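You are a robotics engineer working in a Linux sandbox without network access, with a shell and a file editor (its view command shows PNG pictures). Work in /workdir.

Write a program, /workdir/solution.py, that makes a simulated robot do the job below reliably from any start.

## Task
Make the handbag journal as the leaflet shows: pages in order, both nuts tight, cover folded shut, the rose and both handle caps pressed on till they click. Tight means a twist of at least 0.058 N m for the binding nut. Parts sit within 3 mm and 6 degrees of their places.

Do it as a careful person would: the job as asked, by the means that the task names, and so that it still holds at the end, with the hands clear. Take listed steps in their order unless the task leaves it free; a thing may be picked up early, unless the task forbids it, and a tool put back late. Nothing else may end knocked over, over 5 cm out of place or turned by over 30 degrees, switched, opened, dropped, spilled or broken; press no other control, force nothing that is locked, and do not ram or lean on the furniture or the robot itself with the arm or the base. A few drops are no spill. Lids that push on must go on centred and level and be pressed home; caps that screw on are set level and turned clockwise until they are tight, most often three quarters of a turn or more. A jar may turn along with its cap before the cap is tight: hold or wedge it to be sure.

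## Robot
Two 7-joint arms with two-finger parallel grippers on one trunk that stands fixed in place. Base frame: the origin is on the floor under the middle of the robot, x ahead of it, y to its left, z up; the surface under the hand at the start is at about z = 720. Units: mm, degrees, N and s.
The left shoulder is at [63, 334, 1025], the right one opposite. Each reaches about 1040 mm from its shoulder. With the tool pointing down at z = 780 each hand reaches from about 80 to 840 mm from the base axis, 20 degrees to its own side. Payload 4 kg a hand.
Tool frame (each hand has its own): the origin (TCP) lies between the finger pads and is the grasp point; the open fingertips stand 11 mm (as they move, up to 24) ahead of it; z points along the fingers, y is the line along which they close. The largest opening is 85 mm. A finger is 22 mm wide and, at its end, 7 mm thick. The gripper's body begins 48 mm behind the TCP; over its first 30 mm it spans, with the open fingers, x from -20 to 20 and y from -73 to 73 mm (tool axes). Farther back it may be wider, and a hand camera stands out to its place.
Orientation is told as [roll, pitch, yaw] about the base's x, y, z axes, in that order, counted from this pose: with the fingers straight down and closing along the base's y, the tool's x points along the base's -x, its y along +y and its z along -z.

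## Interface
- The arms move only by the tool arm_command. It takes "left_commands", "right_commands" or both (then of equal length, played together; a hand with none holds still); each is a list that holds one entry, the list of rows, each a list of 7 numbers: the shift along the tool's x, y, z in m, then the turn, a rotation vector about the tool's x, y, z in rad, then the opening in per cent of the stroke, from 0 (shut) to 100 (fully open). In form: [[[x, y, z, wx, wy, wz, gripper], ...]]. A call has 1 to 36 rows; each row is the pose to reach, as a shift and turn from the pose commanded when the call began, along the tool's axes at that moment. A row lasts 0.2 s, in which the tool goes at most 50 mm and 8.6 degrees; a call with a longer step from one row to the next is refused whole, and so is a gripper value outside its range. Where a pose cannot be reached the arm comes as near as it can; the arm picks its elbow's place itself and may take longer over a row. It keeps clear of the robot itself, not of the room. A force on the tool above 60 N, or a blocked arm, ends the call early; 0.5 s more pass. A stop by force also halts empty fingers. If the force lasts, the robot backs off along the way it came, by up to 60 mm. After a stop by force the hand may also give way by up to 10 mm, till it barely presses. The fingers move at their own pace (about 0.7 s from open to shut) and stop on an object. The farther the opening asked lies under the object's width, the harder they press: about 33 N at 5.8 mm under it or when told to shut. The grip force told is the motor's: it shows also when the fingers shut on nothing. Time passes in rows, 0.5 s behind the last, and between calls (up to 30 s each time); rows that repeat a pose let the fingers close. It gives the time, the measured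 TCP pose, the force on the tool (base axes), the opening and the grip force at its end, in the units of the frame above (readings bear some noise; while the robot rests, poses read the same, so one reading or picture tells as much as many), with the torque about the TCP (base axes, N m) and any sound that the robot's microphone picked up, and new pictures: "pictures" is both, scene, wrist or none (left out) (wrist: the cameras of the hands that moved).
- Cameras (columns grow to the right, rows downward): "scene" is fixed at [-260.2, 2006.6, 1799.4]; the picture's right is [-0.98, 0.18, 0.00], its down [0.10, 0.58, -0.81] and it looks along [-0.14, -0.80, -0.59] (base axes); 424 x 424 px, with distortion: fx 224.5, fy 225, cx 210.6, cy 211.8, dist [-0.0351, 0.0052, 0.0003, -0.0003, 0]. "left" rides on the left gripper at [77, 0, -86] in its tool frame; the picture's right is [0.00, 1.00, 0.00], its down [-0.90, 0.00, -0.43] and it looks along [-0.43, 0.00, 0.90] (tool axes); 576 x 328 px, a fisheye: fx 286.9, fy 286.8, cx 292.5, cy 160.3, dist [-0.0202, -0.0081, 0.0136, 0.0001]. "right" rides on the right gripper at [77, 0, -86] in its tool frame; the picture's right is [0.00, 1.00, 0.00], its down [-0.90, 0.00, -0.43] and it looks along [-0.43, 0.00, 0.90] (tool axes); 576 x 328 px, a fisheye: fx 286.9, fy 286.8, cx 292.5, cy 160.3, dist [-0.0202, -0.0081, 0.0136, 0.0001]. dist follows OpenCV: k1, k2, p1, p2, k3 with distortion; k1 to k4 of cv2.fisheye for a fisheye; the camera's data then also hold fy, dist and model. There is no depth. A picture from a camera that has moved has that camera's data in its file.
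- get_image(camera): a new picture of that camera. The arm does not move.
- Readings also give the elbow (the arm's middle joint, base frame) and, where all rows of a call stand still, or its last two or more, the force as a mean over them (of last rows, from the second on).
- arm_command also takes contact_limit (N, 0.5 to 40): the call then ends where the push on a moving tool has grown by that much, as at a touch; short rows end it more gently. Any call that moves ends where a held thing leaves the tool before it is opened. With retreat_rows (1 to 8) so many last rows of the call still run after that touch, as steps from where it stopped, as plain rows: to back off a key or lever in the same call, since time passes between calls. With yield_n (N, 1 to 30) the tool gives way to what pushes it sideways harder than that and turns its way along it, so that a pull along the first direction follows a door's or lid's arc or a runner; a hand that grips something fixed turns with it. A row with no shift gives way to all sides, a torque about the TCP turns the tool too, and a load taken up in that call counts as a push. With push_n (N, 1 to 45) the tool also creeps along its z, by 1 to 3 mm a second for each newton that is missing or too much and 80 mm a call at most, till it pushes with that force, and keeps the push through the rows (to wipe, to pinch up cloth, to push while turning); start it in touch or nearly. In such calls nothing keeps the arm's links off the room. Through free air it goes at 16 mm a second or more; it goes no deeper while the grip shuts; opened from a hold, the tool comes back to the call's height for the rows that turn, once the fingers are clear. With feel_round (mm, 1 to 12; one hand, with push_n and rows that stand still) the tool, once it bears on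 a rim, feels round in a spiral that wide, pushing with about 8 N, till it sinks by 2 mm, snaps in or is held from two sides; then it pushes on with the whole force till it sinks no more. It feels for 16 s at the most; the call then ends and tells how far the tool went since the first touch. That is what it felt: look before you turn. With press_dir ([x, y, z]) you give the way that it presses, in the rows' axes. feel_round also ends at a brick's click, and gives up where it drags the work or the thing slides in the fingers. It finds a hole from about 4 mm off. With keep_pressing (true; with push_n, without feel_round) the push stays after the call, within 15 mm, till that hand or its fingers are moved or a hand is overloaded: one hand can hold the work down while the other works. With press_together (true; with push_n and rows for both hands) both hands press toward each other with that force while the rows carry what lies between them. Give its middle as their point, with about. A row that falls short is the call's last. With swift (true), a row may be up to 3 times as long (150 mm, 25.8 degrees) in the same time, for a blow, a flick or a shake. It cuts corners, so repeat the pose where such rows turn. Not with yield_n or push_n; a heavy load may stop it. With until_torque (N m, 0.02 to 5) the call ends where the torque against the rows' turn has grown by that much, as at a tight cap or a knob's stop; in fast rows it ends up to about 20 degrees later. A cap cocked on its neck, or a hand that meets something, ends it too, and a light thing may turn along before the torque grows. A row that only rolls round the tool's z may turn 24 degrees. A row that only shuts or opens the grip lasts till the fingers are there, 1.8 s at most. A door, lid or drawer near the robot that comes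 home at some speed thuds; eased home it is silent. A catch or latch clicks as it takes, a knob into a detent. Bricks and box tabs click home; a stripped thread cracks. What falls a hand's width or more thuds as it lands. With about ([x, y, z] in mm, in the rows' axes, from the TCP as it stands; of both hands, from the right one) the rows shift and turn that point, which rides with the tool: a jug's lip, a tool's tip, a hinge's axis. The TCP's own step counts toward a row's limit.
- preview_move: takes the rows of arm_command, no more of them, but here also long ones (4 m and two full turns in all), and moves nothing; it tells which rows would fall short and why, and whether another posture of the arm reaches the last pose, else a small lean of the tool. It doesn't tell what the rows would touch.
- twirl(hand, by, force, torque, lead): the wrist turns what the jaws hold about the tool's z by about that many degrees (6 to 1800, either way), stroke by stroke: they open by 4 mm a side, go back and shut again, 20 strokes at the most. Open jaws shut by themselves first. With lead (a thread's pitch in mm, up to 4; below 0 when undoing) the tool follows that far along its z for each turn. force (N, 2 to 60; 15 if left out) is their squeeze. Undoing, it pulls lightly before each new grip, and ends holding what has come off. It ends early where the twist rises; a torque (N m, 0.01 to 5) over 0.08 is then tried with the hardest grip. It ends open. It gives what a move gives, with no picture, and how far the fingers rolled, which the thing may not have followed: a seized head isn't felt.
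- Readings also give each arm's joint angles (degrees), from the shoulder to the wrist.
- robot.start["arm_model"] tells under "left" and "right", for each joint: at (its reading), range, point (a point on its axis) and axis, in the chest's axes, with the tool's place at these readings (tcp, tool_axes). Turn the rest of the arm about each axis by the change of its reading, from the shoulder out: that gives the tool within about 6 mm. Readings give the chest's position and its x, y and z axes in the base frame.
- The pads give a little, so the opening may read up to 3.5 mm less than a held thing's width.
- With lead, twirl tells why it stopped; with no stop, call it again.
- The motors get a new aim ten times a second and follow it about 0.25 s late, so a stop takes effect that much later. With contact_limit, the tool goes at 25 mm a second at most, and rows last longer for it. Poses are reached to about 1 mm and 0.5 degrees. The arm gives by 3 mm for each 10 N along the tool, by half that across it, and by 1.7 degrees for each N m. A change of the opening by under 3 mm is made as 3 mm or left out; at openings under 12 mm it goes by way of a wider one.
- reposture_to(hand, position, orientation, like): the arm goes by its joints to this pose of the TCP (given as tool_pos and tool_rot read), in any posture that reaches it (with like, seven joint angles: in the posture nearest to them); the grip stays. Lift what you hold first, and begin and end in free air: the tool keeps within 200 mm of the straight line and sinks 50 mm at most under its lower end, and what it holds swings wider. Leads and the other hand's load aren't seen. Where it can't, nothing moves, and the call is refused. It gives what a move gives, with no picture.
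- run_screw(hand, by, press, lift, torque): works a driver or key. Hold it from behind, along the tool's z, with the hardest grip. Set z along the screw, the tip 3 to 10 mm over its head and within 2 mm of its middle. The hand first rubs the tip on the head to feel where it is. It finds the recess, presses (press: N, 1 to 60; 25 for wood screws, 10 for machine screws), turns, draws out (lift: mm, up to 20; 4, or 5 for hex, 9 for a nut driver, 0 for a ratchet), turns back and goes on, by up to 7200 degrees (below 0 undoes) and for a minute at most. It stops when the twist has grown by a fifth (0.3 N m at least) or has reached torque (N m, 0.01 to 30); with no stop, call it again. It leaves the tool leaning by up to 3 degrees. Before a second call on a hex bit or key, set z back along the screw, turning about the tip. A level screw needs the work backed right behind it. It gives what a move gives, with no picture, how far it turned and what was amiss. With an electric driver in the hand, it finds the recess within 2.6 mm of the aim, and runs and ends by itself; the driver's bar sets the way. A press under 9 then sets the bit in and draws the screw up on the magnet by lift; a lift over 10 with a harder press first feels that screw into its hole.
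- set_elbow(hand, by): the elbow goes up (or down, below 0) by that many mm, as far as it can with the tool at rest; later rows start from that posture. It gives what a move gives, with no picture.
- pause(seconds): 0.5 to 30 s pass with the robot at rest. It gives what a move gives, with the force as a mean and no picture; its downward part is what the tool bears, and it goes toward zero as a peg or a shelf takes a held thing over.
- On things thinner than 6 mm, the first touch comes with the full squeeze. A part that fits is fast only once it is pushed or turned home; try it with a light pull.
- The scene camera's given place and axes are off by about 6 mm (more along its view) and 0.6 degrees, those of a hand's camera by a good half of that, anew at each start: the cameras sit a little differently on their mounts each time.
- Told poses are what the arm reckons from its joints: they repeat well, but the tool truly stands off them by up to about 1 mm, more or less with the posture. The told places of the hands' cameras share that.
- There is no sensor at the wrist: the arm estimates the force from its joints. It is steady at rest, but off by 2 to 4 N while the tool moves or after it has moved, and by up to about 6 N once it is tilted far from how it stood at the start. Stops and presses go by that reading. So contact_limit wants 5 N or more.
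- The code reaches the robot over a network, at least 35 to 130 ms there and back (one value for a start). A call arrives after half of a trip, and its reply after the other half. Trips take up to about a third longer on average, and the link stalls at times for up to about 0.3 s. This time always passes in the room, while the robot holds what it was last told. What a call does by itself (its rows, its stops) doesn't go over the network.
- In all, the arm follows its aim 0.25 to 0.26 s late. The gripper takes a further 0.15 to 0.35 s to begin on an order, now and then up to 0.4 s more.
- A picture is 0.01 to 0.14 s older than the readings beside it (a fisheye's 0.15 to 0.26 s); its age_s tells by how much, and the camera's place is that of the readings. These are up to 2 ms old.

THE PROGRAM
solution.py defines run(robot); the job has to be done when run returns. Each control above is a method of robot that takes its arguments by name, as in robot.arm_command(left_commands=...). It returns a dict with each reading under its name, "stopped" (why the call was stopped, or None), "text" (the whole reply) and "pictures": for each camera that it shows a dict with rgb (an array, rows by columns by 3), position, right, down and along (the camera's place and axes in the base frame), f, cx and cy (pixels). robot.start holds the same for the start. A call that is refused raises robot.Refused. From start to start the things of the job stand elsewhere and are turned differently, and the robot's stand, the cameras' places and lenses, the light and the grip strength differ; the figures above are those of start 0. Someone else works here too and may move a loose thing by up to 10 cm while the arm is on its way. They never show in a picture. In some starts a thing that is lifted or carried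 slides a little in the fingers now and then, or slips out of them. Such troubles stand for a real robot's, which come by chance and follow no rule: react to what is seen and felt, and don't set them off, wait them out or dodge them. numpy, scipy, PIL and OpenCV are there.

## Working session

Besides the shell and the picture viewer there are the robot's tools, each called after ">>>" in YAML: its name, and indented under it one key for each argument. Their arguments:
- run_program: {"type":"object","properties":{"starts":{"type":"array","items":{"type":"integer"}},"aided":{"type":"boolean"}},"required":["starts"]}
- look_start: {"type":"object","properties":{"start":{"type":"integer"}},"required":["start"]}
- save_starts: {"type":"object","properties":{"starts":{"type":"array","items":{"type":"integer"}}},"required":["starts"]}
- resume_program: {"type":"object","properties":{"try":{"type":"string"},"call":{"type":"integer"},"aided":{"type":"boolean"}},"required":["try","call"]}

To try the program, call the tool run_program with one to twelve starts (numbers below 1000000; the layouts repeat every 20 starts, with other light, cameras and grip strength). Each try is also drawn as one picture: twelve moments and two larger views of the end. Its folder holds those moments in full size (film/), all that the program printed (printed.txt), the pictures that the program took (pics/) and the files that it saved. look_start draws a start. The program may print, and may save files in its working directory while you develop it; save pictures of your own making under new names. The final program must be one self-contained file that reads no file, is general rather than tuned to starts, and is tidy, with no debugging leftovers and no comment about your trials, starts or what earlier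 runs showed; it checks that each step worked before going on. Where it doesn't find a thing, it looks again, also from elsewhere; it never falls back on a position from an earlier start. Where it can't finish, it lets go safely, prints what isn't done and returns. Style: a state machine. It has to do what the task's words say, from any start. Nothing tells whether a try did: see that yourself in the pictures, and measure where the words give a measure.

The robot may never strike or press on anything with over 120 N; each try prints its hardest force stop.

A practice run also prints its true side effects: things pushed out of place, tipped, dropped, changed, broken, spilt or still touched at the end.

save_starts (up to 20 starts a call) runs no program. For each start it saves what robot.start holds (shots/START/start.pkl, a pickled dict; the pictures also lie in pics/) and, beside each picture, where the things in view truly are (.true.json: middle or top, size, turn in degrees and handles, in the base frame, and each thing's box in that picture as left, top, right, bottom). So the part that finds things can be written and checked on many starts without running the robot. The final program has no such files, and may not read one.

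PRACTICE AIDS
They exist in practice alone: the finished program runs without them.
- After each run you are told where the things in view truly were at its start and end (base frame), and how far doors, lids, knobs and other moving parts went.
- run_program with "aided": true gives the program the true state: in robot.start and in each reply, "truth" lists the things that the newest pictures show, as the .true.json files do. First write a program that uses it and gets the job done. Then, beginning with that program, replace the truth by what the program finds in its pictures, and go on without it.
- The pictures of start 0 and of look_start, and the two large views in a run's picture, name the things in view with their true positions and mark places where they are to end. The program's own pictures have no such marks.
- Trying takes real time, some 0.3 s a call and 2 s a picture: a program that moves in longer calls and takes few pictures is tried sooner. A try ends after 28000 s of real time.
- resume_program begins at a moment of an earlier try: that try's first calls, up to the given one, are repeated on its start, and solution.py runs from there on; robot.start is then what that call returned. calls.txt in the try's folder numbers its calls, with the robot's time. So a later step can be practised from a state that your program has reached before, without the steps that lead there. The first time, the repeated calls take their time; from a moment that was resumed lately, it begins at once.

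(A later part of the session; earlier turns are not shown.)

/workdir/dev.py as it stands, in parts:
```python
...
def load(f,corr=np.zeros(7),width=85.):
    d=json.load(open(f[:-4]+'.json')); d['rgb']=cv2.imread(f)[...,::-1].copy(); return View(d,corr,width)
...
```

View /workdir/view/a.png

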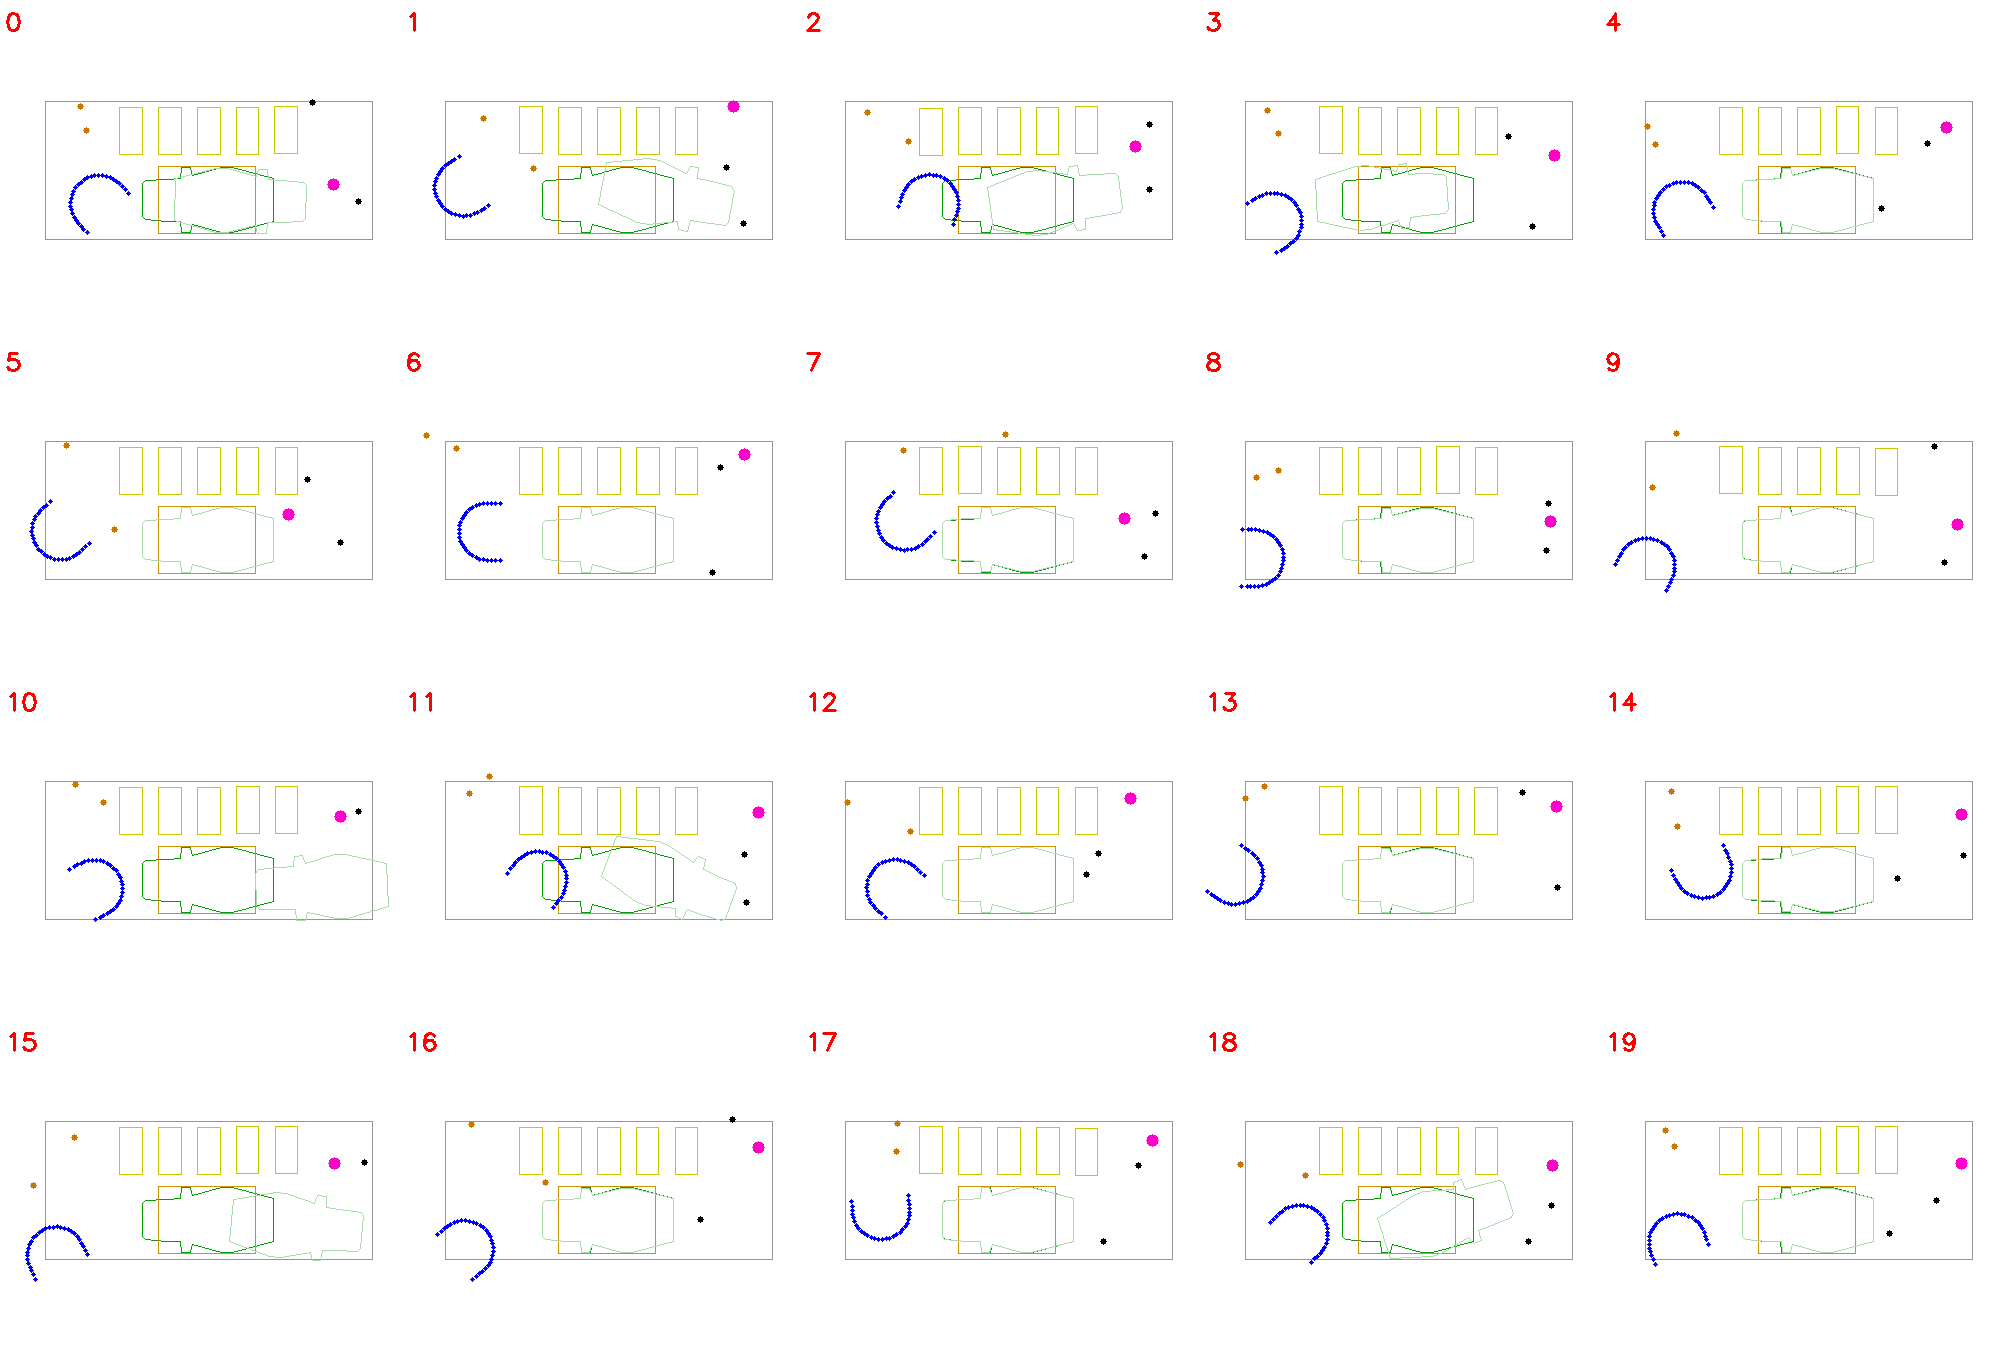

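```bash
cd /workdir
cat runs/*/printed.txt | grep -o -E "(stopped|sound|heard|note)[^|]{0,140}" | sed -E 's/[0-9.]+/N/g' | sort | uniq -c | sort -rn | head -20; grep -h -o -E "T \[[^]]*\] .{5,300}" runs/*/printed.txt | sed -E 's/^T \[[^]]*\] //; s/[0-9.]+/N/g' | cut -c1-230 | sort | uniq -c | sort -rn | head -20; python3 -c "
import pickle; d=pickle.load(open('shots/0/start.pkl','rb')); print(d.keys())"
```

```text
      7 stopped: the twist at the wrist rose to the torque asked for
      6 stopped in row N (left hand): the force on the tool changed by as much as was asked; the commanded pose now lies on the row's line, as far along as
      3 stopped: {stopped}")
      2 stopped: out of reach ([N, -N, N], N, N)
      2 stopped: out of reach
      2 stopped in row N (left hand): the force on the tool changed by as much as was asked; the commanded pose now lies on the row's line, as far along a
      1 stopped: the jaws are shut, and hold nothing
      1 stopped: the grip shut on nothing
      1 stopped: stopped in row N (left hand): the held thing left the tool; the commanded pose is now the measured one
      1 stopped: out of reach ([N, N, N], N, N)
      1 stopped': None, 'time_s': N, 'left_tool_pos': [N, N, N], 'left_tool_rot': [N, -N, N], 'left_wrist_force': [-N, N, N], '
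      1 stopped in row N (left hand): the torque grew by the amount asked; the commanded pose is now the measured one l N [N  N N] [N, N
      1 stopped in row N (left hand): the torque grew by the amount asked; the commanded pose is now the measured one
      1 stopped in row N (left hand): the arm was blocked; the commanded pose is now the measured one
      8 stopped in row N (left hand): the force on the tool changed by as much as was asked; the commanded pose now lies on the row's line, as far along as the tool got
      6 fingers rolled: N|strokes: N
      1 stopped in row N (left hand): the torque grew by the amount asked; the commanded pose is now the measured one
      1 fingers rolled: N|strokes: N|stopped: the twist at the wrist rose to the torque asked for
dict_keys(['stopped', 'text', 'time_s', 'left_tool_pos', 'left_tool_rot', 'left_wrist_force', 'left_wrist_torque', 'left_width', 'left_gripper_force', 'left_joint angles', 'left_elbow', 'right_tool_pos', 'right_tool_rot', 'right_wrist_force', 'right_wrist_torque', 'right_width', 'right_gripper_force', 'right_joint angles', 'right_elbow', 'chest position', 'chest axes', 'pictures', 'arm_model'])
```

```bash
cd /workdir; ls; cat mk.sh; wc -l src/*; cat src/a_geom.py src/b_kit.py
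```

```text
ba.py
base.py
cal6.npy
cal6_0.npy
cal6_1.npy
cam.py
cover_ortho.png
data.py
dbg.py
dev.py
e1.py
e2.py
e3.py
e4.py
e5.py
e6.py
e7.py
m1.py
m2.py
m3.py
mk.sh
mont.py
pics
runs
shots
solution.py
src
start0
t1.py
t2.py
t3.py
t4.py
t5.py
t6.py
t7.py
tab.py
view
#!/bin/bash
cat "$@" > solution.py
  132 src/a_geom.py
   39 src/b_kit.py
  159 src/c_view.py
  122 src/d_cover.py
  169 src/e1_edges.py
   80 src/e2_parts.py
   60 src/e3_handle.py
  162 src/f_arm.py
  923 total
"""Assembles the handbag journal with two arms and their hand cameras.

Units are mm, degrees and N. A pose is a 4 x 4 matrix in the base frame.
"""
import cv2
import numpy as np
from scipy import ndimage
from scipy.optimize import least_squares, linear_sum_assignment
from scipy.spatial.transform import Rotation

# ---------------------------------------------------------------- geometry

UP = np.array([0.0, 0.0, 1.0])
TOOL_DOWN = np.diag([-1.0, 1.0, -1.0])


def vec(*values):
    return np.array(values, float)


def norm(v):
    return float(np.linalg.norm(v))


def unit(v):
    return np.asarray(v, float) / (np.linalg.norm(v, axis=-1, keepdims=True) + 1e-12)


def wrap(angle, period=360.0):
    return (angle + period / 2) % period - period / 2


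def turn(rotvec):
    return Rotation.from_rotvec(rotvec, degrees=True).as_matrix()


def rotvec_of(matrix):
    return Rotation.from_matrix(matrix[:3, :3]).as_rotvec(degrees=True)


def heading(v):
    return float(np.degrees(np.arctan2(v[1], v[0])))


def toward(angle):
    return vec(np.cos(np.radians(angle)), np.sin(np.radians(angle)), 0)


def pose(position, rotation=np.eye(3)):
    matrix = np.eye(4)
    matrix[:3, :3], matrix[:3, 3] = rotation, position
    return matrix


def flat(position, yaw=0.0):
    return pose(position, turn(UP * yaw))


def inverse(matrix):
    return np.linalg.inv(matrix)


def apply(matrix, points):
    return np.asarray(points, float) @ matrix[:3, :3].T + matrix[:3, 3]


def moved(matrix, shift):
    return pose(matrix[:3, 3] + shift, matrix[:3, :3])


def raised(matrix, by):
    return moved(matrix, UP * by)


def at_height(matrix, z):
    return raised(matrix, z - matrix[2, 3])


def yaw_of(matrix):
    return heading(matrix[:3, 0])


def tilt_of(matrix):
    return float(np.degrees(np.arccos(np.clip(matrix[2, 2], -1, 1))))


def levelled(matrix):
    return flat(matrix[:3, 3], yaw_of(matrix))


def gap(a, b):
    """Distance and angle between two poses."""
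    return norm(a[:3, 3] - b[:3, 3]), norm(rotvec_of(inverse(a) @ b))


def swing(a, b):
    """Rotation vector of the shortest turn from direction a to direction b."""
    axis = np.cross(a, b)
    return unit(axis) * np.degrees(np.arctan2(norm(axis), np.dot(a, b)))


def tool(yaw, lean=(0, 0, 0)):
    """Tool orientation: pointing down, turned by yaw, then leant by a rotation vector."""
    return turn(lean) @ turn(UP * yaw) @ TOOL_DOWN


def yaw_and_lean(matrix):
    lean = swing(-UP, matrix[:3, 2])
    return yaw_of(turn(-lean) @ matrix[:3, :3] @ TOOL_DOWN), lean


def plane_grid(x0, x1, y0, y1, step, z=0.0):
    x, y = np.meshgrid(np.arange(x0, x1 + step / 2, step), np.arange(y0, y1 + step / 2, step),
                       indexing="ij")
    return np.stack([x, y, np.full(x.shape, float(z))], -1)


def inside(polygon, points):
    """Which points lie within a polygon in the x-y plane."""
    x, y = points[..., 0], points[..., 1]
    result = np.zeros(x.shape, bool)
    for (ax, ay), (bx, by) in zip(polygon, np.roll(polygon, 1, 0)):
        if ay != by:
            result ^= ((ay > y) != (by > y)) & (x < ax + (y - ay) * (bx - ax) / (by - ay))
    return result


def finger_reach(width):
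    """How far the fingertips stand ahead of the TCP; the fingers swing as they close."""
    return 24.3 - 57.15 * (1 - np.sqrt(1 - (width / 114.3 - 0.094) ** 2))


# ---------------------------------------------------------------- the kit

TABLE_Z = 720.0
BOARD_Z = TABLE_Z + 6
BLOCK_Z = BOARD_Z + 8
BLOCK_SIZE = (231.0, 160.0)
CARD = 1.6

# The cover's frame: origin on top of the back panel's middle, x toward the front panel.
SPINE_HINGE, SPINE_WIDTH, FRONT_LENGTH = 51.0, 26.0, 98.0
STRIP_HINGE, STRIP_WIDTH, FLAP_LENGTH = -51.0, 28.0, 58.0
HALF_OUTLINE = [(175, 50.5), (77, 76.5), (51, 76.5), (-18, 59), (-23.5, 76.5), (-43.5, 76.5),
                (-46, 51), (-79, 50), (-130, 47), (-137, 39)]
COVER_OUTLINE = np.array(HALF_OUTLINE + [(x, -y) for x, y in HALF_OUTLINE[::-1]], float)
FRONT_EYELET, FLAP_EYELET = 149.6, -107.6
CLASP_POST, CLASP_HEIGHT = vec(-22, 0, 0), 35.5
BINDING_POSTS, BINDING_HEIGHT = (vec(39, 35, 0), vec(39, -35, 0)), 22.5
EAR_PINS, PIN_HEIGHT = (vec(-34, 68, 0), vec(-34, -68, 0)), 15.0
SEAT_ON_BLOCK = -17.0

# The print: a lattice of rings and daisies, laid out afresh on each panel (from x, to x, a ring).
PRINT_PITCH = 31.0
PRINT_PANELS = ((-137, -79, (-109.7, 11.15)), (-79, -51, (-51.0, 42.2)), (-51, 51, (-42.0, 46.9)),
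                (51, 77, (77.0, 16.6)), (77, 175, (82.9, 47.6)))

# A page's frame: origin on top of its middle, x toward the holes.
PAGE_COLOURS = {"kraft": (215, 170, 112), "yellow": (229, 200, 90), "green": (128, 201, 154),
                "cream": (246, 242, 223), "pink": (251, 199, 212)}
PAGE_ORDER = ("kraft", "yellow", "green", "cream", "pink")
PAGE_WIDTH, PAGE_LENGTH, PAGE_THICK = 54.0, 112.0, 3.0
PAGE_HOLES, PAGE_HOLE_RADIUS = (vec(18, 35, 0), vec(18, -35, 0)), 3.1
PAGE_SEAT = 21.0
PAGE_Z = BLOCK_Z + PAGE_THICK

# The handle's frame: origin midway between its eyelets' centres, x away from its arc.
HANDLE_RADIUS, HANDLE_LEG, EYELET_THICK = 68.0, 30.0, 6.0
BEAD_RADIUS, BEAD_PITCH = 4.5, 9.2
```

```bash
cd /workdir; cat src/c_view.py src/d_cover.py
```

```text
# ---------------------------------------------------------------- pictures

class View:
    """One picture of a hand camera, with its fisheye model.

    The correction is the mount's error: a shift and a turn in the camera's axes,
    and the focal length's error in per cent.
    """

    def __init__(self, picture, correction=np.zeros(7), width=85.0):
        self.picture, self.width = picture, width
        self.rgb = np.asarray(picture["rgb"], np.float32)
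        left, _, right = np.linalg.svd([picture["right"], picture["down"], picture["along"]])
        self.told = pose(picture["position"], (left @ right).T)
        self.centre = vec(picture["cx"], picture["cy"])
        self.dist = np.asarray(picture["dist"], float)
        self.correct(correction)

    def correct(self, correction):
        self.frame = self.told @ pose(correction[:3], turn(correction[3:6]))
        self.position = self.frame[:3, 3]
        self.focal = vec(self.picture["f"], self.picture["fy"]) * (1 + correction[6] / 100)

    def _stretch(self, angle):
        return np.polyval([*self.dist[::-1], 1.0], angle * angle)

    def pixel(self, points):
        q = (np.asarray(points, float) - self.position) @ self.frame[:3, :3]
        radius = np.hypot(q[..., 0], q[..., 1]) + 1e-9
        angle = np.minimum(np.arctan2(radius, q[..., 2]), 1.5)
        return q[..., :2] * (angle * self._stretch(angle) / radius)[..., None] * self.focal + self.centre

    def ray(self, pixels):
        m = (np.asarray(pixels, float) - self.centre) / self.focal
        radius = np.linalg.norm(m, axis=-1) + 1e-9
        angle = radius
        for _ in range(5):
            angle = radius / self._stretch(angle)
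        q = np.concatenate([m * (np.sin(angle) / radius)[..., None], np.cos(angle)[..., None]], -1)
        return q @ self.frame[:3, :3].T

    def on_plane(self, pixels, point, normal=UP):
        rays = self.ray(pixels)
        return self.position + rays * (np.dot(point - self.position, normal) / (rays @ normal))[..., None]

    def free(self):
        """The pixels that neither the hand's own fingers nor the lens's rim cover."""
        if not hasattr(self, "_free"):
            rows, columns = self.rgb.shape[:2]
            mask = np.zeros((rows, columns), np.uint8)
            cv2.circle(mask, tuple(int(c) for c in self.centre), 305, 1, -1)
            mask[:2], mask[-8:], mask[:, :2], mask[:, -2:] = 0, 0, 0, 0
            grip = self.told @ inverse(CAMERA_MOUNT)
            half, tip = self.width / 2, finger_reach(self.width)
            for side in (1, -1):
                pad = [(x, side * y, z) for x in (-13, 13) for y, z in
                       ((half - 1.5, tip + 2), (half + 10, tip + 2), (half + 20, tip - 20),
                        (half - 1.5, tip - 42))]
                link = [(x, side * y, z) for x in (-18, 18) for y, z in
                        ((half + 2, tip - 32), (half + 32, tip - 30), (72, -62), (8, -62))]
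                for corners in (pad, link):
                    hull = cv2.convexHull(self.pixel(apply(grip, corners)).round().astype(np.int32))
                    cv2.fillConvexPoly(mask, hull, 0)
            self._free = mask
        return self._free

    def overhead(self, z, step, reach=1.1):
        """The level plane at a height as the picture shows it: its points, colours and what is in sight."""
        radius = step * round(reach * (self.position[2] - z) / step)
        grid = plane_grid(-radius, radius, -radius, radius, step, z) + self.position * [1, 1, 0]
        return (grid, *self.sample(grid))

    def read(self, pixels):
        """The colours at a 2-D array of pixels, and which of them show the room."""
        columns, rows = np.float32(pixels[..., 0]), np.float32(pixels[..., 1])
        colours = cv2.remap(self.rgb, columns, rows, cv2.INTER_CUBIC, borderMode=cv2.BORDER_REPLICATE)
        return np.maximum(colours, 0), cv2.remap(self.free(), columns, rows, cv2.INTER_NEAREST) > 0

    def sample(self, points):
        return self.read(self.pixel(points))


CAMERA_MOUNT = pose([77, 0, -86], np.array([[0, 1, 0], [-0.903, 0, -0.43], [-0.43, 0, 0.903]]).T)


def blur(image, sigma):
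    return cv2.GaussianBlur(np.asarray(image, np.float32), (0, 0), sigma)


def redness(colours):
    return (colours[..., 0] - colours[..., 1]) / (colours.sum(-1) + 60)


def warmth(colours):
    return (colours[..., 0] - colours[..., 2]) / (colours.sum(-1) + 60)


def detail(image, seen, fine, broad):
    """An image less its surroundings, of which only the parts in sight count."""
    weight = seen.astype(np.float32)
    return (blur(image, fine) - blur(image * weight, broad) / (blur(weight, broad) + 1e-3)) * weight


def correlate(image, template):
    return cv2.filter2D(np.float32(image), -1, np.float32(template), borderType=cv2.BORDER_CONSTANT)


def best_match(image, grid, template, turns, excused=None):
    """The pose on an image's grid at which a square template matches best, and its score."""
    size, best = template.shape[0], (None, -np.inf)
    for angle in turns:
        turned = cv2.warpAffine(template, cv2.getRotationMatrix2D((size // 2, size // 2), angle, 1),
                                (size, size))
        score = correlate(image, turned)
        if excused is not None:
            score /= 1 - correlate(excused, abs(turned))
        if score.max() > best[1]:
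            best = flat(grid[np.unravel_index(score.argmax(), score.shape)], angle), float(score.max())
    return best


def peaks(score, spacing, least):
    """The cells at which a map has its local maxima, the highest first."""
    cells = np.argwhere((score == ndimage.maximum_filter(score, 2 * spacing + 1)) & (score > least))
    return sorted(map(tuple, cells), key=lambda cell: -score[cell])


def vertex(before, peak, after):
    """Offset of a parabola's peak from the middle of three samples."""
    return np.clip(0.5 * (before - after) / (before + after - 2 * peak - 1e-9), -0.6, 0.6)


def mark_errors(marks, placed):
    """By how many pixels marks (view, places on a thing, pixels) miss with the thing at a pose."""
    return np.concatenate([(view.pixel(apply(placed, places)) - pixels).ravel() for view, places, pixels in marks])


def adjust(start, errors, sigma):
    """The pose near start that makes errors(pose) least; sigma (shift, turn) holds it near."""
    sigma = np.asarray(sigma, float)
    free = sigma > 0

    def candidate(x):
        step = np.zeros(6)
        step[free] = x
        return pose(start[:3, 3] + step[:3], turn(step[3:]) @ start[:3, :3])

    def residuals(x):
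        e = errors(candidate(x)) / 0.5
        return np.concatenate([e / (1 + e * e / 4) ** 0.25, x / sigma[free]])

    return candidate(least_squares(residuals, np.zeros(free.sum()), method="lm", max_nfev=120).x)


ON_LEVEL = (30, 30, 0, 0, 0, 30)
NEAR_LEVEL = (30, 30, 5, 0.3, 0.3, 30)
ANY_WAY = (30, 30, 10, 8, 8, 30)


# ---------------------------------------------------------------- finding the cover

def cover_print(points):
    """How red the cover's inside is at points of its frame."""
    x, y = points[..., 0], points[..., 1]
    result = np.full(x.shape, -0.3, np.float32)
    for x0, x1, (ring_x, ring_y) in PRINT_PANELS:
        i, j = np.round((x - ring_x) / PRINT_PITCH), np.round((y - ring_y) / PRINT_PITCH)
        offset = (x - ring_x - i * PRINT_PITCH) + 1j * (y - ring_y - j * PRINT_PITCH)
        radius, angle = abs(offset), np.angle(offset, deg=True)

        def dots(count, distance, size, phase=0.0):
            return abs(radius * np.exp(1j * np.radians(wrap(angle - phase, 360 / count))) - distance) < size

        ring = (radius < 3.8) | dots(16, 13.3, 1.7)
        daisy = (radius < 6) | dots(8, 7, 2.4) | dots(8, 11.3, 1.6, 22.5)
        result[(x >= x0) & (x < x1) & np.where((i + j) % 2 == 0, ring, daisy)] = 0.7
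    for eyelet in (FRONT_EYELET, FLAP_EYELET):
        result[np.hypot(x - eyelet, y) < 8.2] = 0.15
    return result


PRINT_STEP = 0.5
PRINT_GRID = plane_grid(-160, 198, -100, 100, PRINT_STEP)
PRINT = blur(cover_print(PRINT_GRID), 1.4)
PRINT_AREA = ndimage.binary_erosion(inside(COVER_OUTLINE, PRINT_GRID), iterations=2)


def pattern(red, seen):
    """The print's pattern in an image of 2 mm cells, evened out for light and shade."""
    marks = detail(red, seen, 0.6, 5)
    return marks / np.sqrt(blur(marks ** 2, 10) + 0.008 ** 2)


def spot_cover(view):
    """The cover's rough pose anywhere in a picture, and how well it matches."""
    cells = plane_grid(-190, 190, -190, 190, PRINT_STEP)
    area = inside(COVER_OUTLINE, cells[::4, ::4])
    template = pattern(blur(cover_print(cells), 3)[::4, ::4], area) / np.float32(area.sum())
    grid, colours, seen = view.overhead(BLOCK_Z, 2.0)
    return best_match(pattern(redness(colours), seen), grid, template, np.arange(0, 360, 2.0))


def under_cover(cover, points, margin=3.0):
    outline = np.c_[COVER_OUTLINE + margin * np.sign(COVER_OUTLINE), np.zeros(len(COVER_OUTLINE))]
    return inside(apply(cover, outline)[:, :2], points)


def spot_block(view, cover):
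    """The pose of the pressing block's top, x along it, from the wooden rim that shows beside the cover."""
    outside = (abs(plane_grid(-150, 150, -150, 150, 1.5)[..., :2]) - np.array(BLOCK_SIZE) / 2).max(-1)
    rim = np.float32(-outside * np.exp(-outside ** 2 / 12))
    grid, colours, seen = view.overhead(BLOCK_Z, 1.5)
    hidden = under_cover(cover, grid)
    wood = np.clip(detail(warmth(colours), seen & ~hidden, 0.5, 5) / 0.05, -1, 1)
    return best_match(wood, grid, rim / abs(rim).sum(), np.arange(78, 102.1, 0.75), 0.85 * hidden)


def print_marks(view, cover, reach, span=(-137, 175)):
    """Patches of the print that a picture shows: their places on the cover and their pixels."""
    colours, seen = view.sample(apply(cover, PRINT_GRID))
    red = blur(redness(colours), 1.0)
    half, far = 20, int(reach / PRINT_STEP)
    places, found = [], []
    for i in range(70, red.shape[0] - 65, 24):
        for j in range(68, red.shape[1] - 65, 24):
            patch = np.s_[i - half:i + half + 1, j - half:j + half + 1]
            place = PRINT_GRID[i, j]
            if not (span[0] <= place[0] <= span[1] and PRINT_AREA[patch].all() and seen[patch].all()):
                continue
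            window = red[i - half - far:i + half + far + 1, j - half - far:j + half + far + 1]
            score = cv2.matchTemplate(window, PRINT[patch], cv2.TM_CCOEFF_NORMED)
            a, b = np.unravel_index(score.argmax(), score.shape)
            if score[a, b] > 0.72 and 0 < a < 2 * far and 0 < b < 2 * far:
                shift = vec(a + vertex(*score[a - 1:a + 2, b]) - far,
                            b + vertex(*score[a, b - 1:b + 2]) - far, 0)
                places.append(place)
                found.append(place + shift * PRINT_STEP)
    if not places:
        return np.zeros((0, 3)), np.zeros((0, 2))
    return np.array(places), view.pixel(apply(cover, found))


def fit_cover(views, cover, sigma=NEAR_LEVEL, reaches=(10, 2.5)):
    """The cover's pose from its print, or None where too little of it is found near the guess."""
    for reach in reaches:
        marks = [(view, *print_marks(view, cover, reach)) for view in views]
        if len(mark_errors(marks, cover)) < 24:
            return None
        cover = adjust(cover, lambda guess: mark_errors(marks, guess), sigma)
    good = np.linalg.norm(mark_errors(marks, cover).reshape(-1, 2), axis=1) < 1.6
    return cover if good.sum() >= 12 and good.mean() > 0.5 else None


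def calibrate(views, cover, correction):
    """The camera mount's error, from pictures of the cover lying level at a known height."""
    sigma = vec(4, 4, 5, 0.6, 0.6, 0.6, 0.3, 30, 30, 30, 0.2, 0.2)
    start = cover
    x = np.concatenate([correction, np.zeros(5)])

    def cover_at(x):
        return pose(start[:3, 3] + [x[7], x[8], 0], turn([x[10], x[11], x[9]]) @ start[:3, :3])

    for reach in (12, 2.5):
        marks = [(view, *print_marks(view, cover_at(x), reach, (-100, 130))) for view in views]

        def errors(x):
            for view in views:
                view.correct(x[:7])
            return mark_errors(marks, cover_at(x))

        def residuals(x):
            e = errors(x) / 0.5
            return np.concatenate([0.3 * e / (1 + e * e / 4) ** 0.25, x / sigma])

        if min(len(places) for _, places, _ in marks) < 10:
            return None
        x = least_squares(residuals, x, method="lm", max_nfev=400).x
        error = np.median(abs(errors(x)))
    return (x[:7], cover_at(x)) if error < 0.6 else None
```

```bash
cd /workdir; cat src/e1_edges.py src/e2_parts.py
```

```text
# ---------------------------------------------------------------- outlines
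# An outline is an array of points, each with its edge's direction, in a thing's own frame.
# A shape is a function that gives the outline as it is seen from an eye point in that frame.

def segment(a, b, step=3.0):
    points = np.linspace(a, b, max(2, int(norm(np.subtract(b, a)) / step)))
    return np.stack([points, np.tile(unit(np.subtract(b, a)), (len(points), 1))], 1)


def circle(centre, radius, count=20):
    return np.array([(centre + radius * toward(angle), toward(angle + 90))
                     for angle in np.arange(count) * 360 / count])


def rectangle(length, width, corner=5.0, step=3.0):
    x, y = length / 2, width / 2
    return np.concatenate([segment((side * x, corner - y, 0), (side * x, y - corner, 0), step) for side in (1, -1)]
                          + [segment((corner - x, side * y, 0), (x - corner, side * y, 0), step) for side in (1, -1)])


def silhouette(points, eye, count):
    """The outline of the convex body that some points span."""
    local = (points - eye) @ turn(swing(UP, unit(points.mean(0) - eye + 1e-6)))
    image = np.float32(local[:, :2] / local[:, 2:] * 1000)
    hull = cv2.convexHull(image, returnPoints=False).ravel()
    hull = np.r_[hull, hull[0]]
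    run = np.r_[0, np.cumsum(np.linalg.norm(np.diff(image[hull], axis=0), axis=1))]
    ends = [np.stack([np.interp((np.arange(count) + part) / count * run[-1], run, axis)
                      for axis in points[hull].T], 1) for part in (0.3, 0.7)]
    return np.stack([(ends[0] + ends[1]) / 2, unit(ends[1] - ends[0])], 1)


def turned_shape(profile, creases):
    """The shape of a round part from its profile (radius, height) and the creases on it.

    A crease is a circle's radius and height, then the elevations of the normals on its two sides.
    """
    body = np.concatenate([circle(UP * z, radius, 48)[:, 0] for radius, z in profile])
    rings = np.concatenate([circle(UP * z, radius) for radius, z, *_ in creases])
    slopes = np.radians(np.repeat([crease[2:] for crease in creases], 20, axis=0))[..., None]
    normals = np.cross(rings[:, 1], UP)[:, None] * np.cos(slopes) + UP * np.sin(slopes)

    def shape(eye):
        return np.concatenate([silhouette(body, eye, 40), rings[(normals @ unit(eye) > 0.15).all(1)]])

    return shape


def outline_of(shape, placed, view):
    return shape(apply(inverse(placed), view.position))


def edge_marks(view, placed, outline, reach):
    """For the points of an outline, the nearest strong step of colour across it.

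    Gives which points are in sight, which have such a step, its pixel and the pixel direction across it.
    """
    points = apply(placed, outline[:, 0])
    pixels = view.pixel(points)
    along = unit(view.pixel(points + 0.3 * outline[:, 1] @ placed[:3, :3].T) - pixels)
    across = along[:, ::-1] * [1, -1]
    reach = max(1.2, reach * view.focal[0] / norm(points.mean(0) - view.position))
    offsets = np.arange(-reach - 1.5, reach + 1.6, 0.3)
    colours, seen = view.read(pixels[:, None] + across[:, None] * offsets[:, None])
    step = np.linalg.norm(ndimage.gaussian_filter1d(colours, 2.0, axis=1, order=1), axis=2) / 0.3
    crests = step * (step == ndimage.maximum_filter1d(step, 3, axis=1))
    best = np.argmax((crests * np.exp(-(offsets / reach) ** 2))[:, 4:-4], axis=1) + 4
    rows = np.arange(len(step))
    found = pixels + across * (offsets[best] + 0.3 * vertex(*(step[rows, best + k] for k in (-1, 0, 1))))[:, None]
    seen = seen[:, 3:-3].all(1)
    return seen, seen & (crests[rows, best] > 3), found, across


def fit_edges(views, placed, shape, sigma, reaches):
    """Fits a shape to the pictures; gives its pose and the share of its outline that meets an edge."""
    for reach in reaches:
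        outlines = [outline_of(shape, placed, view) for view in views]
        marks = [edge_marks(view, placed, outline, reach) for view, outline in zip(views, outlines)]

        def errors(guess):
            return np.concatenate([((view.pixel(apply(guess, outline[:, 0])) - pixels) * across).sum(1)[valid]
                                   for view, outline, (_, valid, pixels, across) in zip(views, outlines, marks)])

        if len(errors(placed)) < 8:
            return placed, 0.0
        placed = adjust(placed, errors, sigma)
    return placed, float((abs(errors(placed)) < 1.0).sum() / sum(mark[0].sum() for mark in marks))


def edge_scores(view, guess, shape, reach, step, turns=(0.0,)):
    """How well a shape meets edges at each level shift from a guess and each turn about the upright."""
    outline = outline_of(shape, guess, view)
    centre, height = guess[:3, 3], apply(guess, outline[:, 0]).mean(0)
    points, ahead = (view.on_plane(view.pixel(apply(guess, outline[:, 0] + k * outline[:, 1])), height) - centre
                     for k in (0, 0.3))
    across = np.degrees(np.arctan2(*(ahead - points).T[1::-1])) + 90
    far = int(reach / step)
    size = step * (np.ceil(np.linalg.norm(points[:, :2], axis=1).max() / step) + far + 1)
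    colours, seen = view.sample(plane_grid(-size, size, -size, size, step) + [*centre[:2], height[2]])
    along_x, along_y = np.gradient(blur(colours, 0.8), axis=(0, 1))
    slopes = [np.linalg.norm(along_x * c + along_y * s, axis=2) for c, s, _ in map(toward, range(0, 180, 15))]
    edges = [np.where(seen, (slopes[k] - slopes[k - 6]) / (slopes[k] + slopes[k - 6] + 6), 0.1) for k in range(12)]
    scores = np.zeros((len(turns), 2 * far + 1, 2 * far + 1), np.float32)
    for score, angle in zip(scores, turns):
        cells = np.round((points @ turn(UP * angle).T + size) / step).astype(int) - far
        for (i, j, _), k in zip(cells, np.round((across + angle) / 15).astype(int) % 12):
            score += edges[k][i:i + 2 * far + 1, j:j + 2 * far + 1]
    return scores / len(points)


def shifted(guess, scores, cell, step, turns=(0.0,)):
    """The pose that a cell of edge_scores stands for."""
    shift = (vec(cell[1], cell[2], 0) - vec(1, 1, 0) * (scores.shape[1] // 2)) * step
    return pose(guess[:3, 3] + shift, turn(UP * turns[cell[0]]) @ guess[:3, :3])


def locate(views, guess, shape, reach, step=0.5, turns=(0.0,)):
    """The pose near a guess at which a shape meets edges best, and its score."""
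    scores = np.mean([edge_scores(view, guess, shape, reach, step, turns) for view in views], 0)
    return shifted(guess, scores, np.unravel_index(scores.argmax(), scores.shape), step, turns), float(scores.max())


# ---------------------------------------------------------------- finding the pages

PAGE_EDGE = rectangle(PAGE_WIDTH, PAGE_LENGTH)
PAGE_RINGS = np.concatenate([circle(hole, PAGE_HOLE_RADIUS) for hole in PAGE_HOLES])
PAGE_OUTLINE = np.concatenate([PAGE_EDGE, PAGE_RINGS])


def fit_page(view, page, sigma=ON_LEVEL, reach=6.0):
    """A page's pose near a guess, or None."""
    page, _ = locate([view], page, lambda eye: PAGE_OUTLINE, reach, 0.5, np.arange(-reach, reach + 0.1, 0.75))
    page, met = fit_edges([view], page, lambda eye: PAGE_OUTLINE, sigma, (1.2, 0.8, 0.8))
    return page if met > 0.55 else None


def spot_pages(view):
    """What looks like a page anywhere in a picture: (quality, pose, colour of the binding strip) for each."""
    turns, centre = np.arange(0, 180, 3.0), flat((*view.position[:2], PAGE_Z))
    scores = edge_scores(view, centre, lambda eye: PAGE_EDGE, view.position[2] - PAGE_Z, 2.0, turns)
    pages = []
    for i, j in peaks(scores.max(0), 5, 0.3)[:25]:
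        guess = shifted(centre, scores, (scores[:, i, j].argmax(), i, j), 2.0, turns)
        guess, met = fit_edges([view], guess, lambda eye: PAGE_EDGE, (30, 30, 8, 0, 0, 30), (2.5, 1.5, 1.0))
        ends = locate([view], guess, lambda eye: PAGE_EDGE[abs(PAGE_EDGE[:, 1, 0]) > 0.5], 1.0, 1.0)[1]
        for page in (guess, guess @ flat((0, 0, 0), 180)):
            holes = locate([view], page, lambda eye: PAGE_RINGS, 1.5)[1]
            colours, seen = view.sample(apply(page, plane_grid(13, 24, -26, 26, 1)))
            if min(holes, ends, met) > 0.42 and seen.all():
                pages.append((holes + ends + met, page, colours.mean((0, 1))))
    return pages


def distinct(finds, spacing):
    """The best of (quality, pose, ...) finds that lie closer together than a spacing."""
    kept = []
    for find in sorted(finds, key=lambda find: -find[0]):
        if all(norm((find[1] - other[1])[:2, 3]) > spacing for other in kept):
            kept.append(find)
    return kept


def name_pages(finds, names):
    """Gives each name the page whose colour suits it."""
    chromas = np.array([colour / colour.sum() for _, _, colour in finds])
    wanted = np.array([np.divide(PAGE_COLOURS[name], sum(PAGE_COLOURS[name])) for name in names])
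    rows, columns = linear_sum_assignment(((wanted[:, None] - chromas) ** 2).sum(2))
    return {names[row]: finds[column][1] for row, column in zip(rows, columns)}

# ---------------------------------------------------------------- finding nuts, rose and caps

def ring_mask(inner, outer, sector=None):
    """Weights for the mean over a ring of 1 mm cells, or over a sixth of it."""
    cells = plane_grid(-22, 22, -22, 22, 1)
    radius = np.linalg.norm(cells, axis=2)
    mask = np.clip(outer + 0.5 - radius, 0, 1) * np.clip(radius - inner + 0.5, 0, 1)
    if sector is not None:
        mask *= np.degrees(np.arctan2(cells[..., 1], cells[..., 0])) % 360 // 60 == sector
    return mask / mask.sum()


def standout(image, core, inner, outer, spared=0):
    """How far a disc rises over the sectors of a ring round it, but for the highest few."""
    around = np.sort([correlate(image, ring_mask(inner, outer, k)) for k in range(6)], 0)
    return correlate(image, ring_mask(-1, core)) - around[-1 - spared]


def nut_clue(colours):
    body = correlate(colours, ring_mask(3.5, 6.5))
    grey = np.ptp(body, axis=2) < 0.3 * (body.max(2) + 20)
    return standout(-np.log(colours.sum(2) + 30), 1.6, 4, 6) * grey


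def rose_clue(colours):
    pink = colours @ np.float32([1, -1.5, 0.5]) / (colours.sum(2) + 60)
    return 10 * standout(pink, 11, 17, 21, 1) * (correlate(warmth(colours), ring_mask(-1, 11)) < 0.22)


def cap_clue(colours):
    return 3 * standout((colours[..., 1] - colours[..., 2]) / (colours[..., 1:].sum(2) + 30), 5, 10, 14, 1)


class Kind:
    """A kind of round part. Its frame: origin in the middle of its foot, z along its axis."""

    def __init__(self, name, profile, creases, clue, side):
        self.name, self.profile, self.clue, self.side = name, np.array(profile, float), clue, side
        self.radius, self.height = self.profile.max(0)
        self.shape = turned_shape(profile, creases)

    def middle(self, part):
        return apply(part, UP * self.height / 2)

    def lowest(self, part):
        """The height of the part's lowest point."""
        tilt = np.radians(tilt_of(part))
        return part[2, 3] + (self.profile @ (-np.sin(tilt), np.cos(tilt))).min()

    def resting(self, point, surface, tilt=0.0, direction=0.0):
        """The part with its middle over a point, resting on a surface, its axis tilted in a direction."""
        part = pose(point, turn(toward(direction + 90) * tilt)) @ pose(-UP * self.height / 2)
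        return raised(part, surface - self.lowest(part))


NUT = Kind("nut", [(6.2, 0), (7, 0.8), (7, 7.2), (6.2, 8)], [(2.5, 8, 90, 90), (2.5, 0, -90, -90)], nut_clue, 1)
ROSE = Kind("rose", [(11.9, 0), (11.9, 10.2), (11.2, 11)], [(1.6, 11, 90, 90), (2.5, 0, -90, -90)], rose_clue, 1)
CAP = Kind("cap", [(6.5, 0), (6.5, 10.2), (4.8, 11.1), (2.5, 11.8), (0.5, 12)],
           [(6.5, 10.2, 0, 60), (6.5, 0, 0, -90), (2.5, 0, -90, -90)], cap_clue, -1)

STANCES = ([(0, 0), (180, 0)] + [(90, direction) for direction in range(0, 360, 15)]
           + [(tilt, direction) for tilt in (22, 42) for direction in range(0, 360, 30)])


def spot_parts(view, kind):
    """Places in a picture that may hold a part of a kind: (quality, pose) for each."""
    grid, colours, seen = view.overhead(BOARD_Z + 6, 1.0, 1.2)
    clue = kind.clue(colours) * ndimage.binary_erosion(seen, iterations=8)
    return [(clue[cell], pose(grid[cell])) for cell in peaks(clue, 8, 0.15)[:30]]


def fit_part(views, kind, point, surfaces=(TABLE_Z, BOARD_Z, BLOCK_Z)):
    """A part's pose near a point from two pictures, however it lies, and how well it matches."""
    fits = []
    for tilt, direction in STANCES:
        for surface in surfaces:
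            part, score = locate(views, kind.resting(point, surface, tilt, direction), kind.shape, 7)
            fits.append((score, tilt, direction,surface, part))
    return sorted(fits,key=lambda f:-f[0])
```

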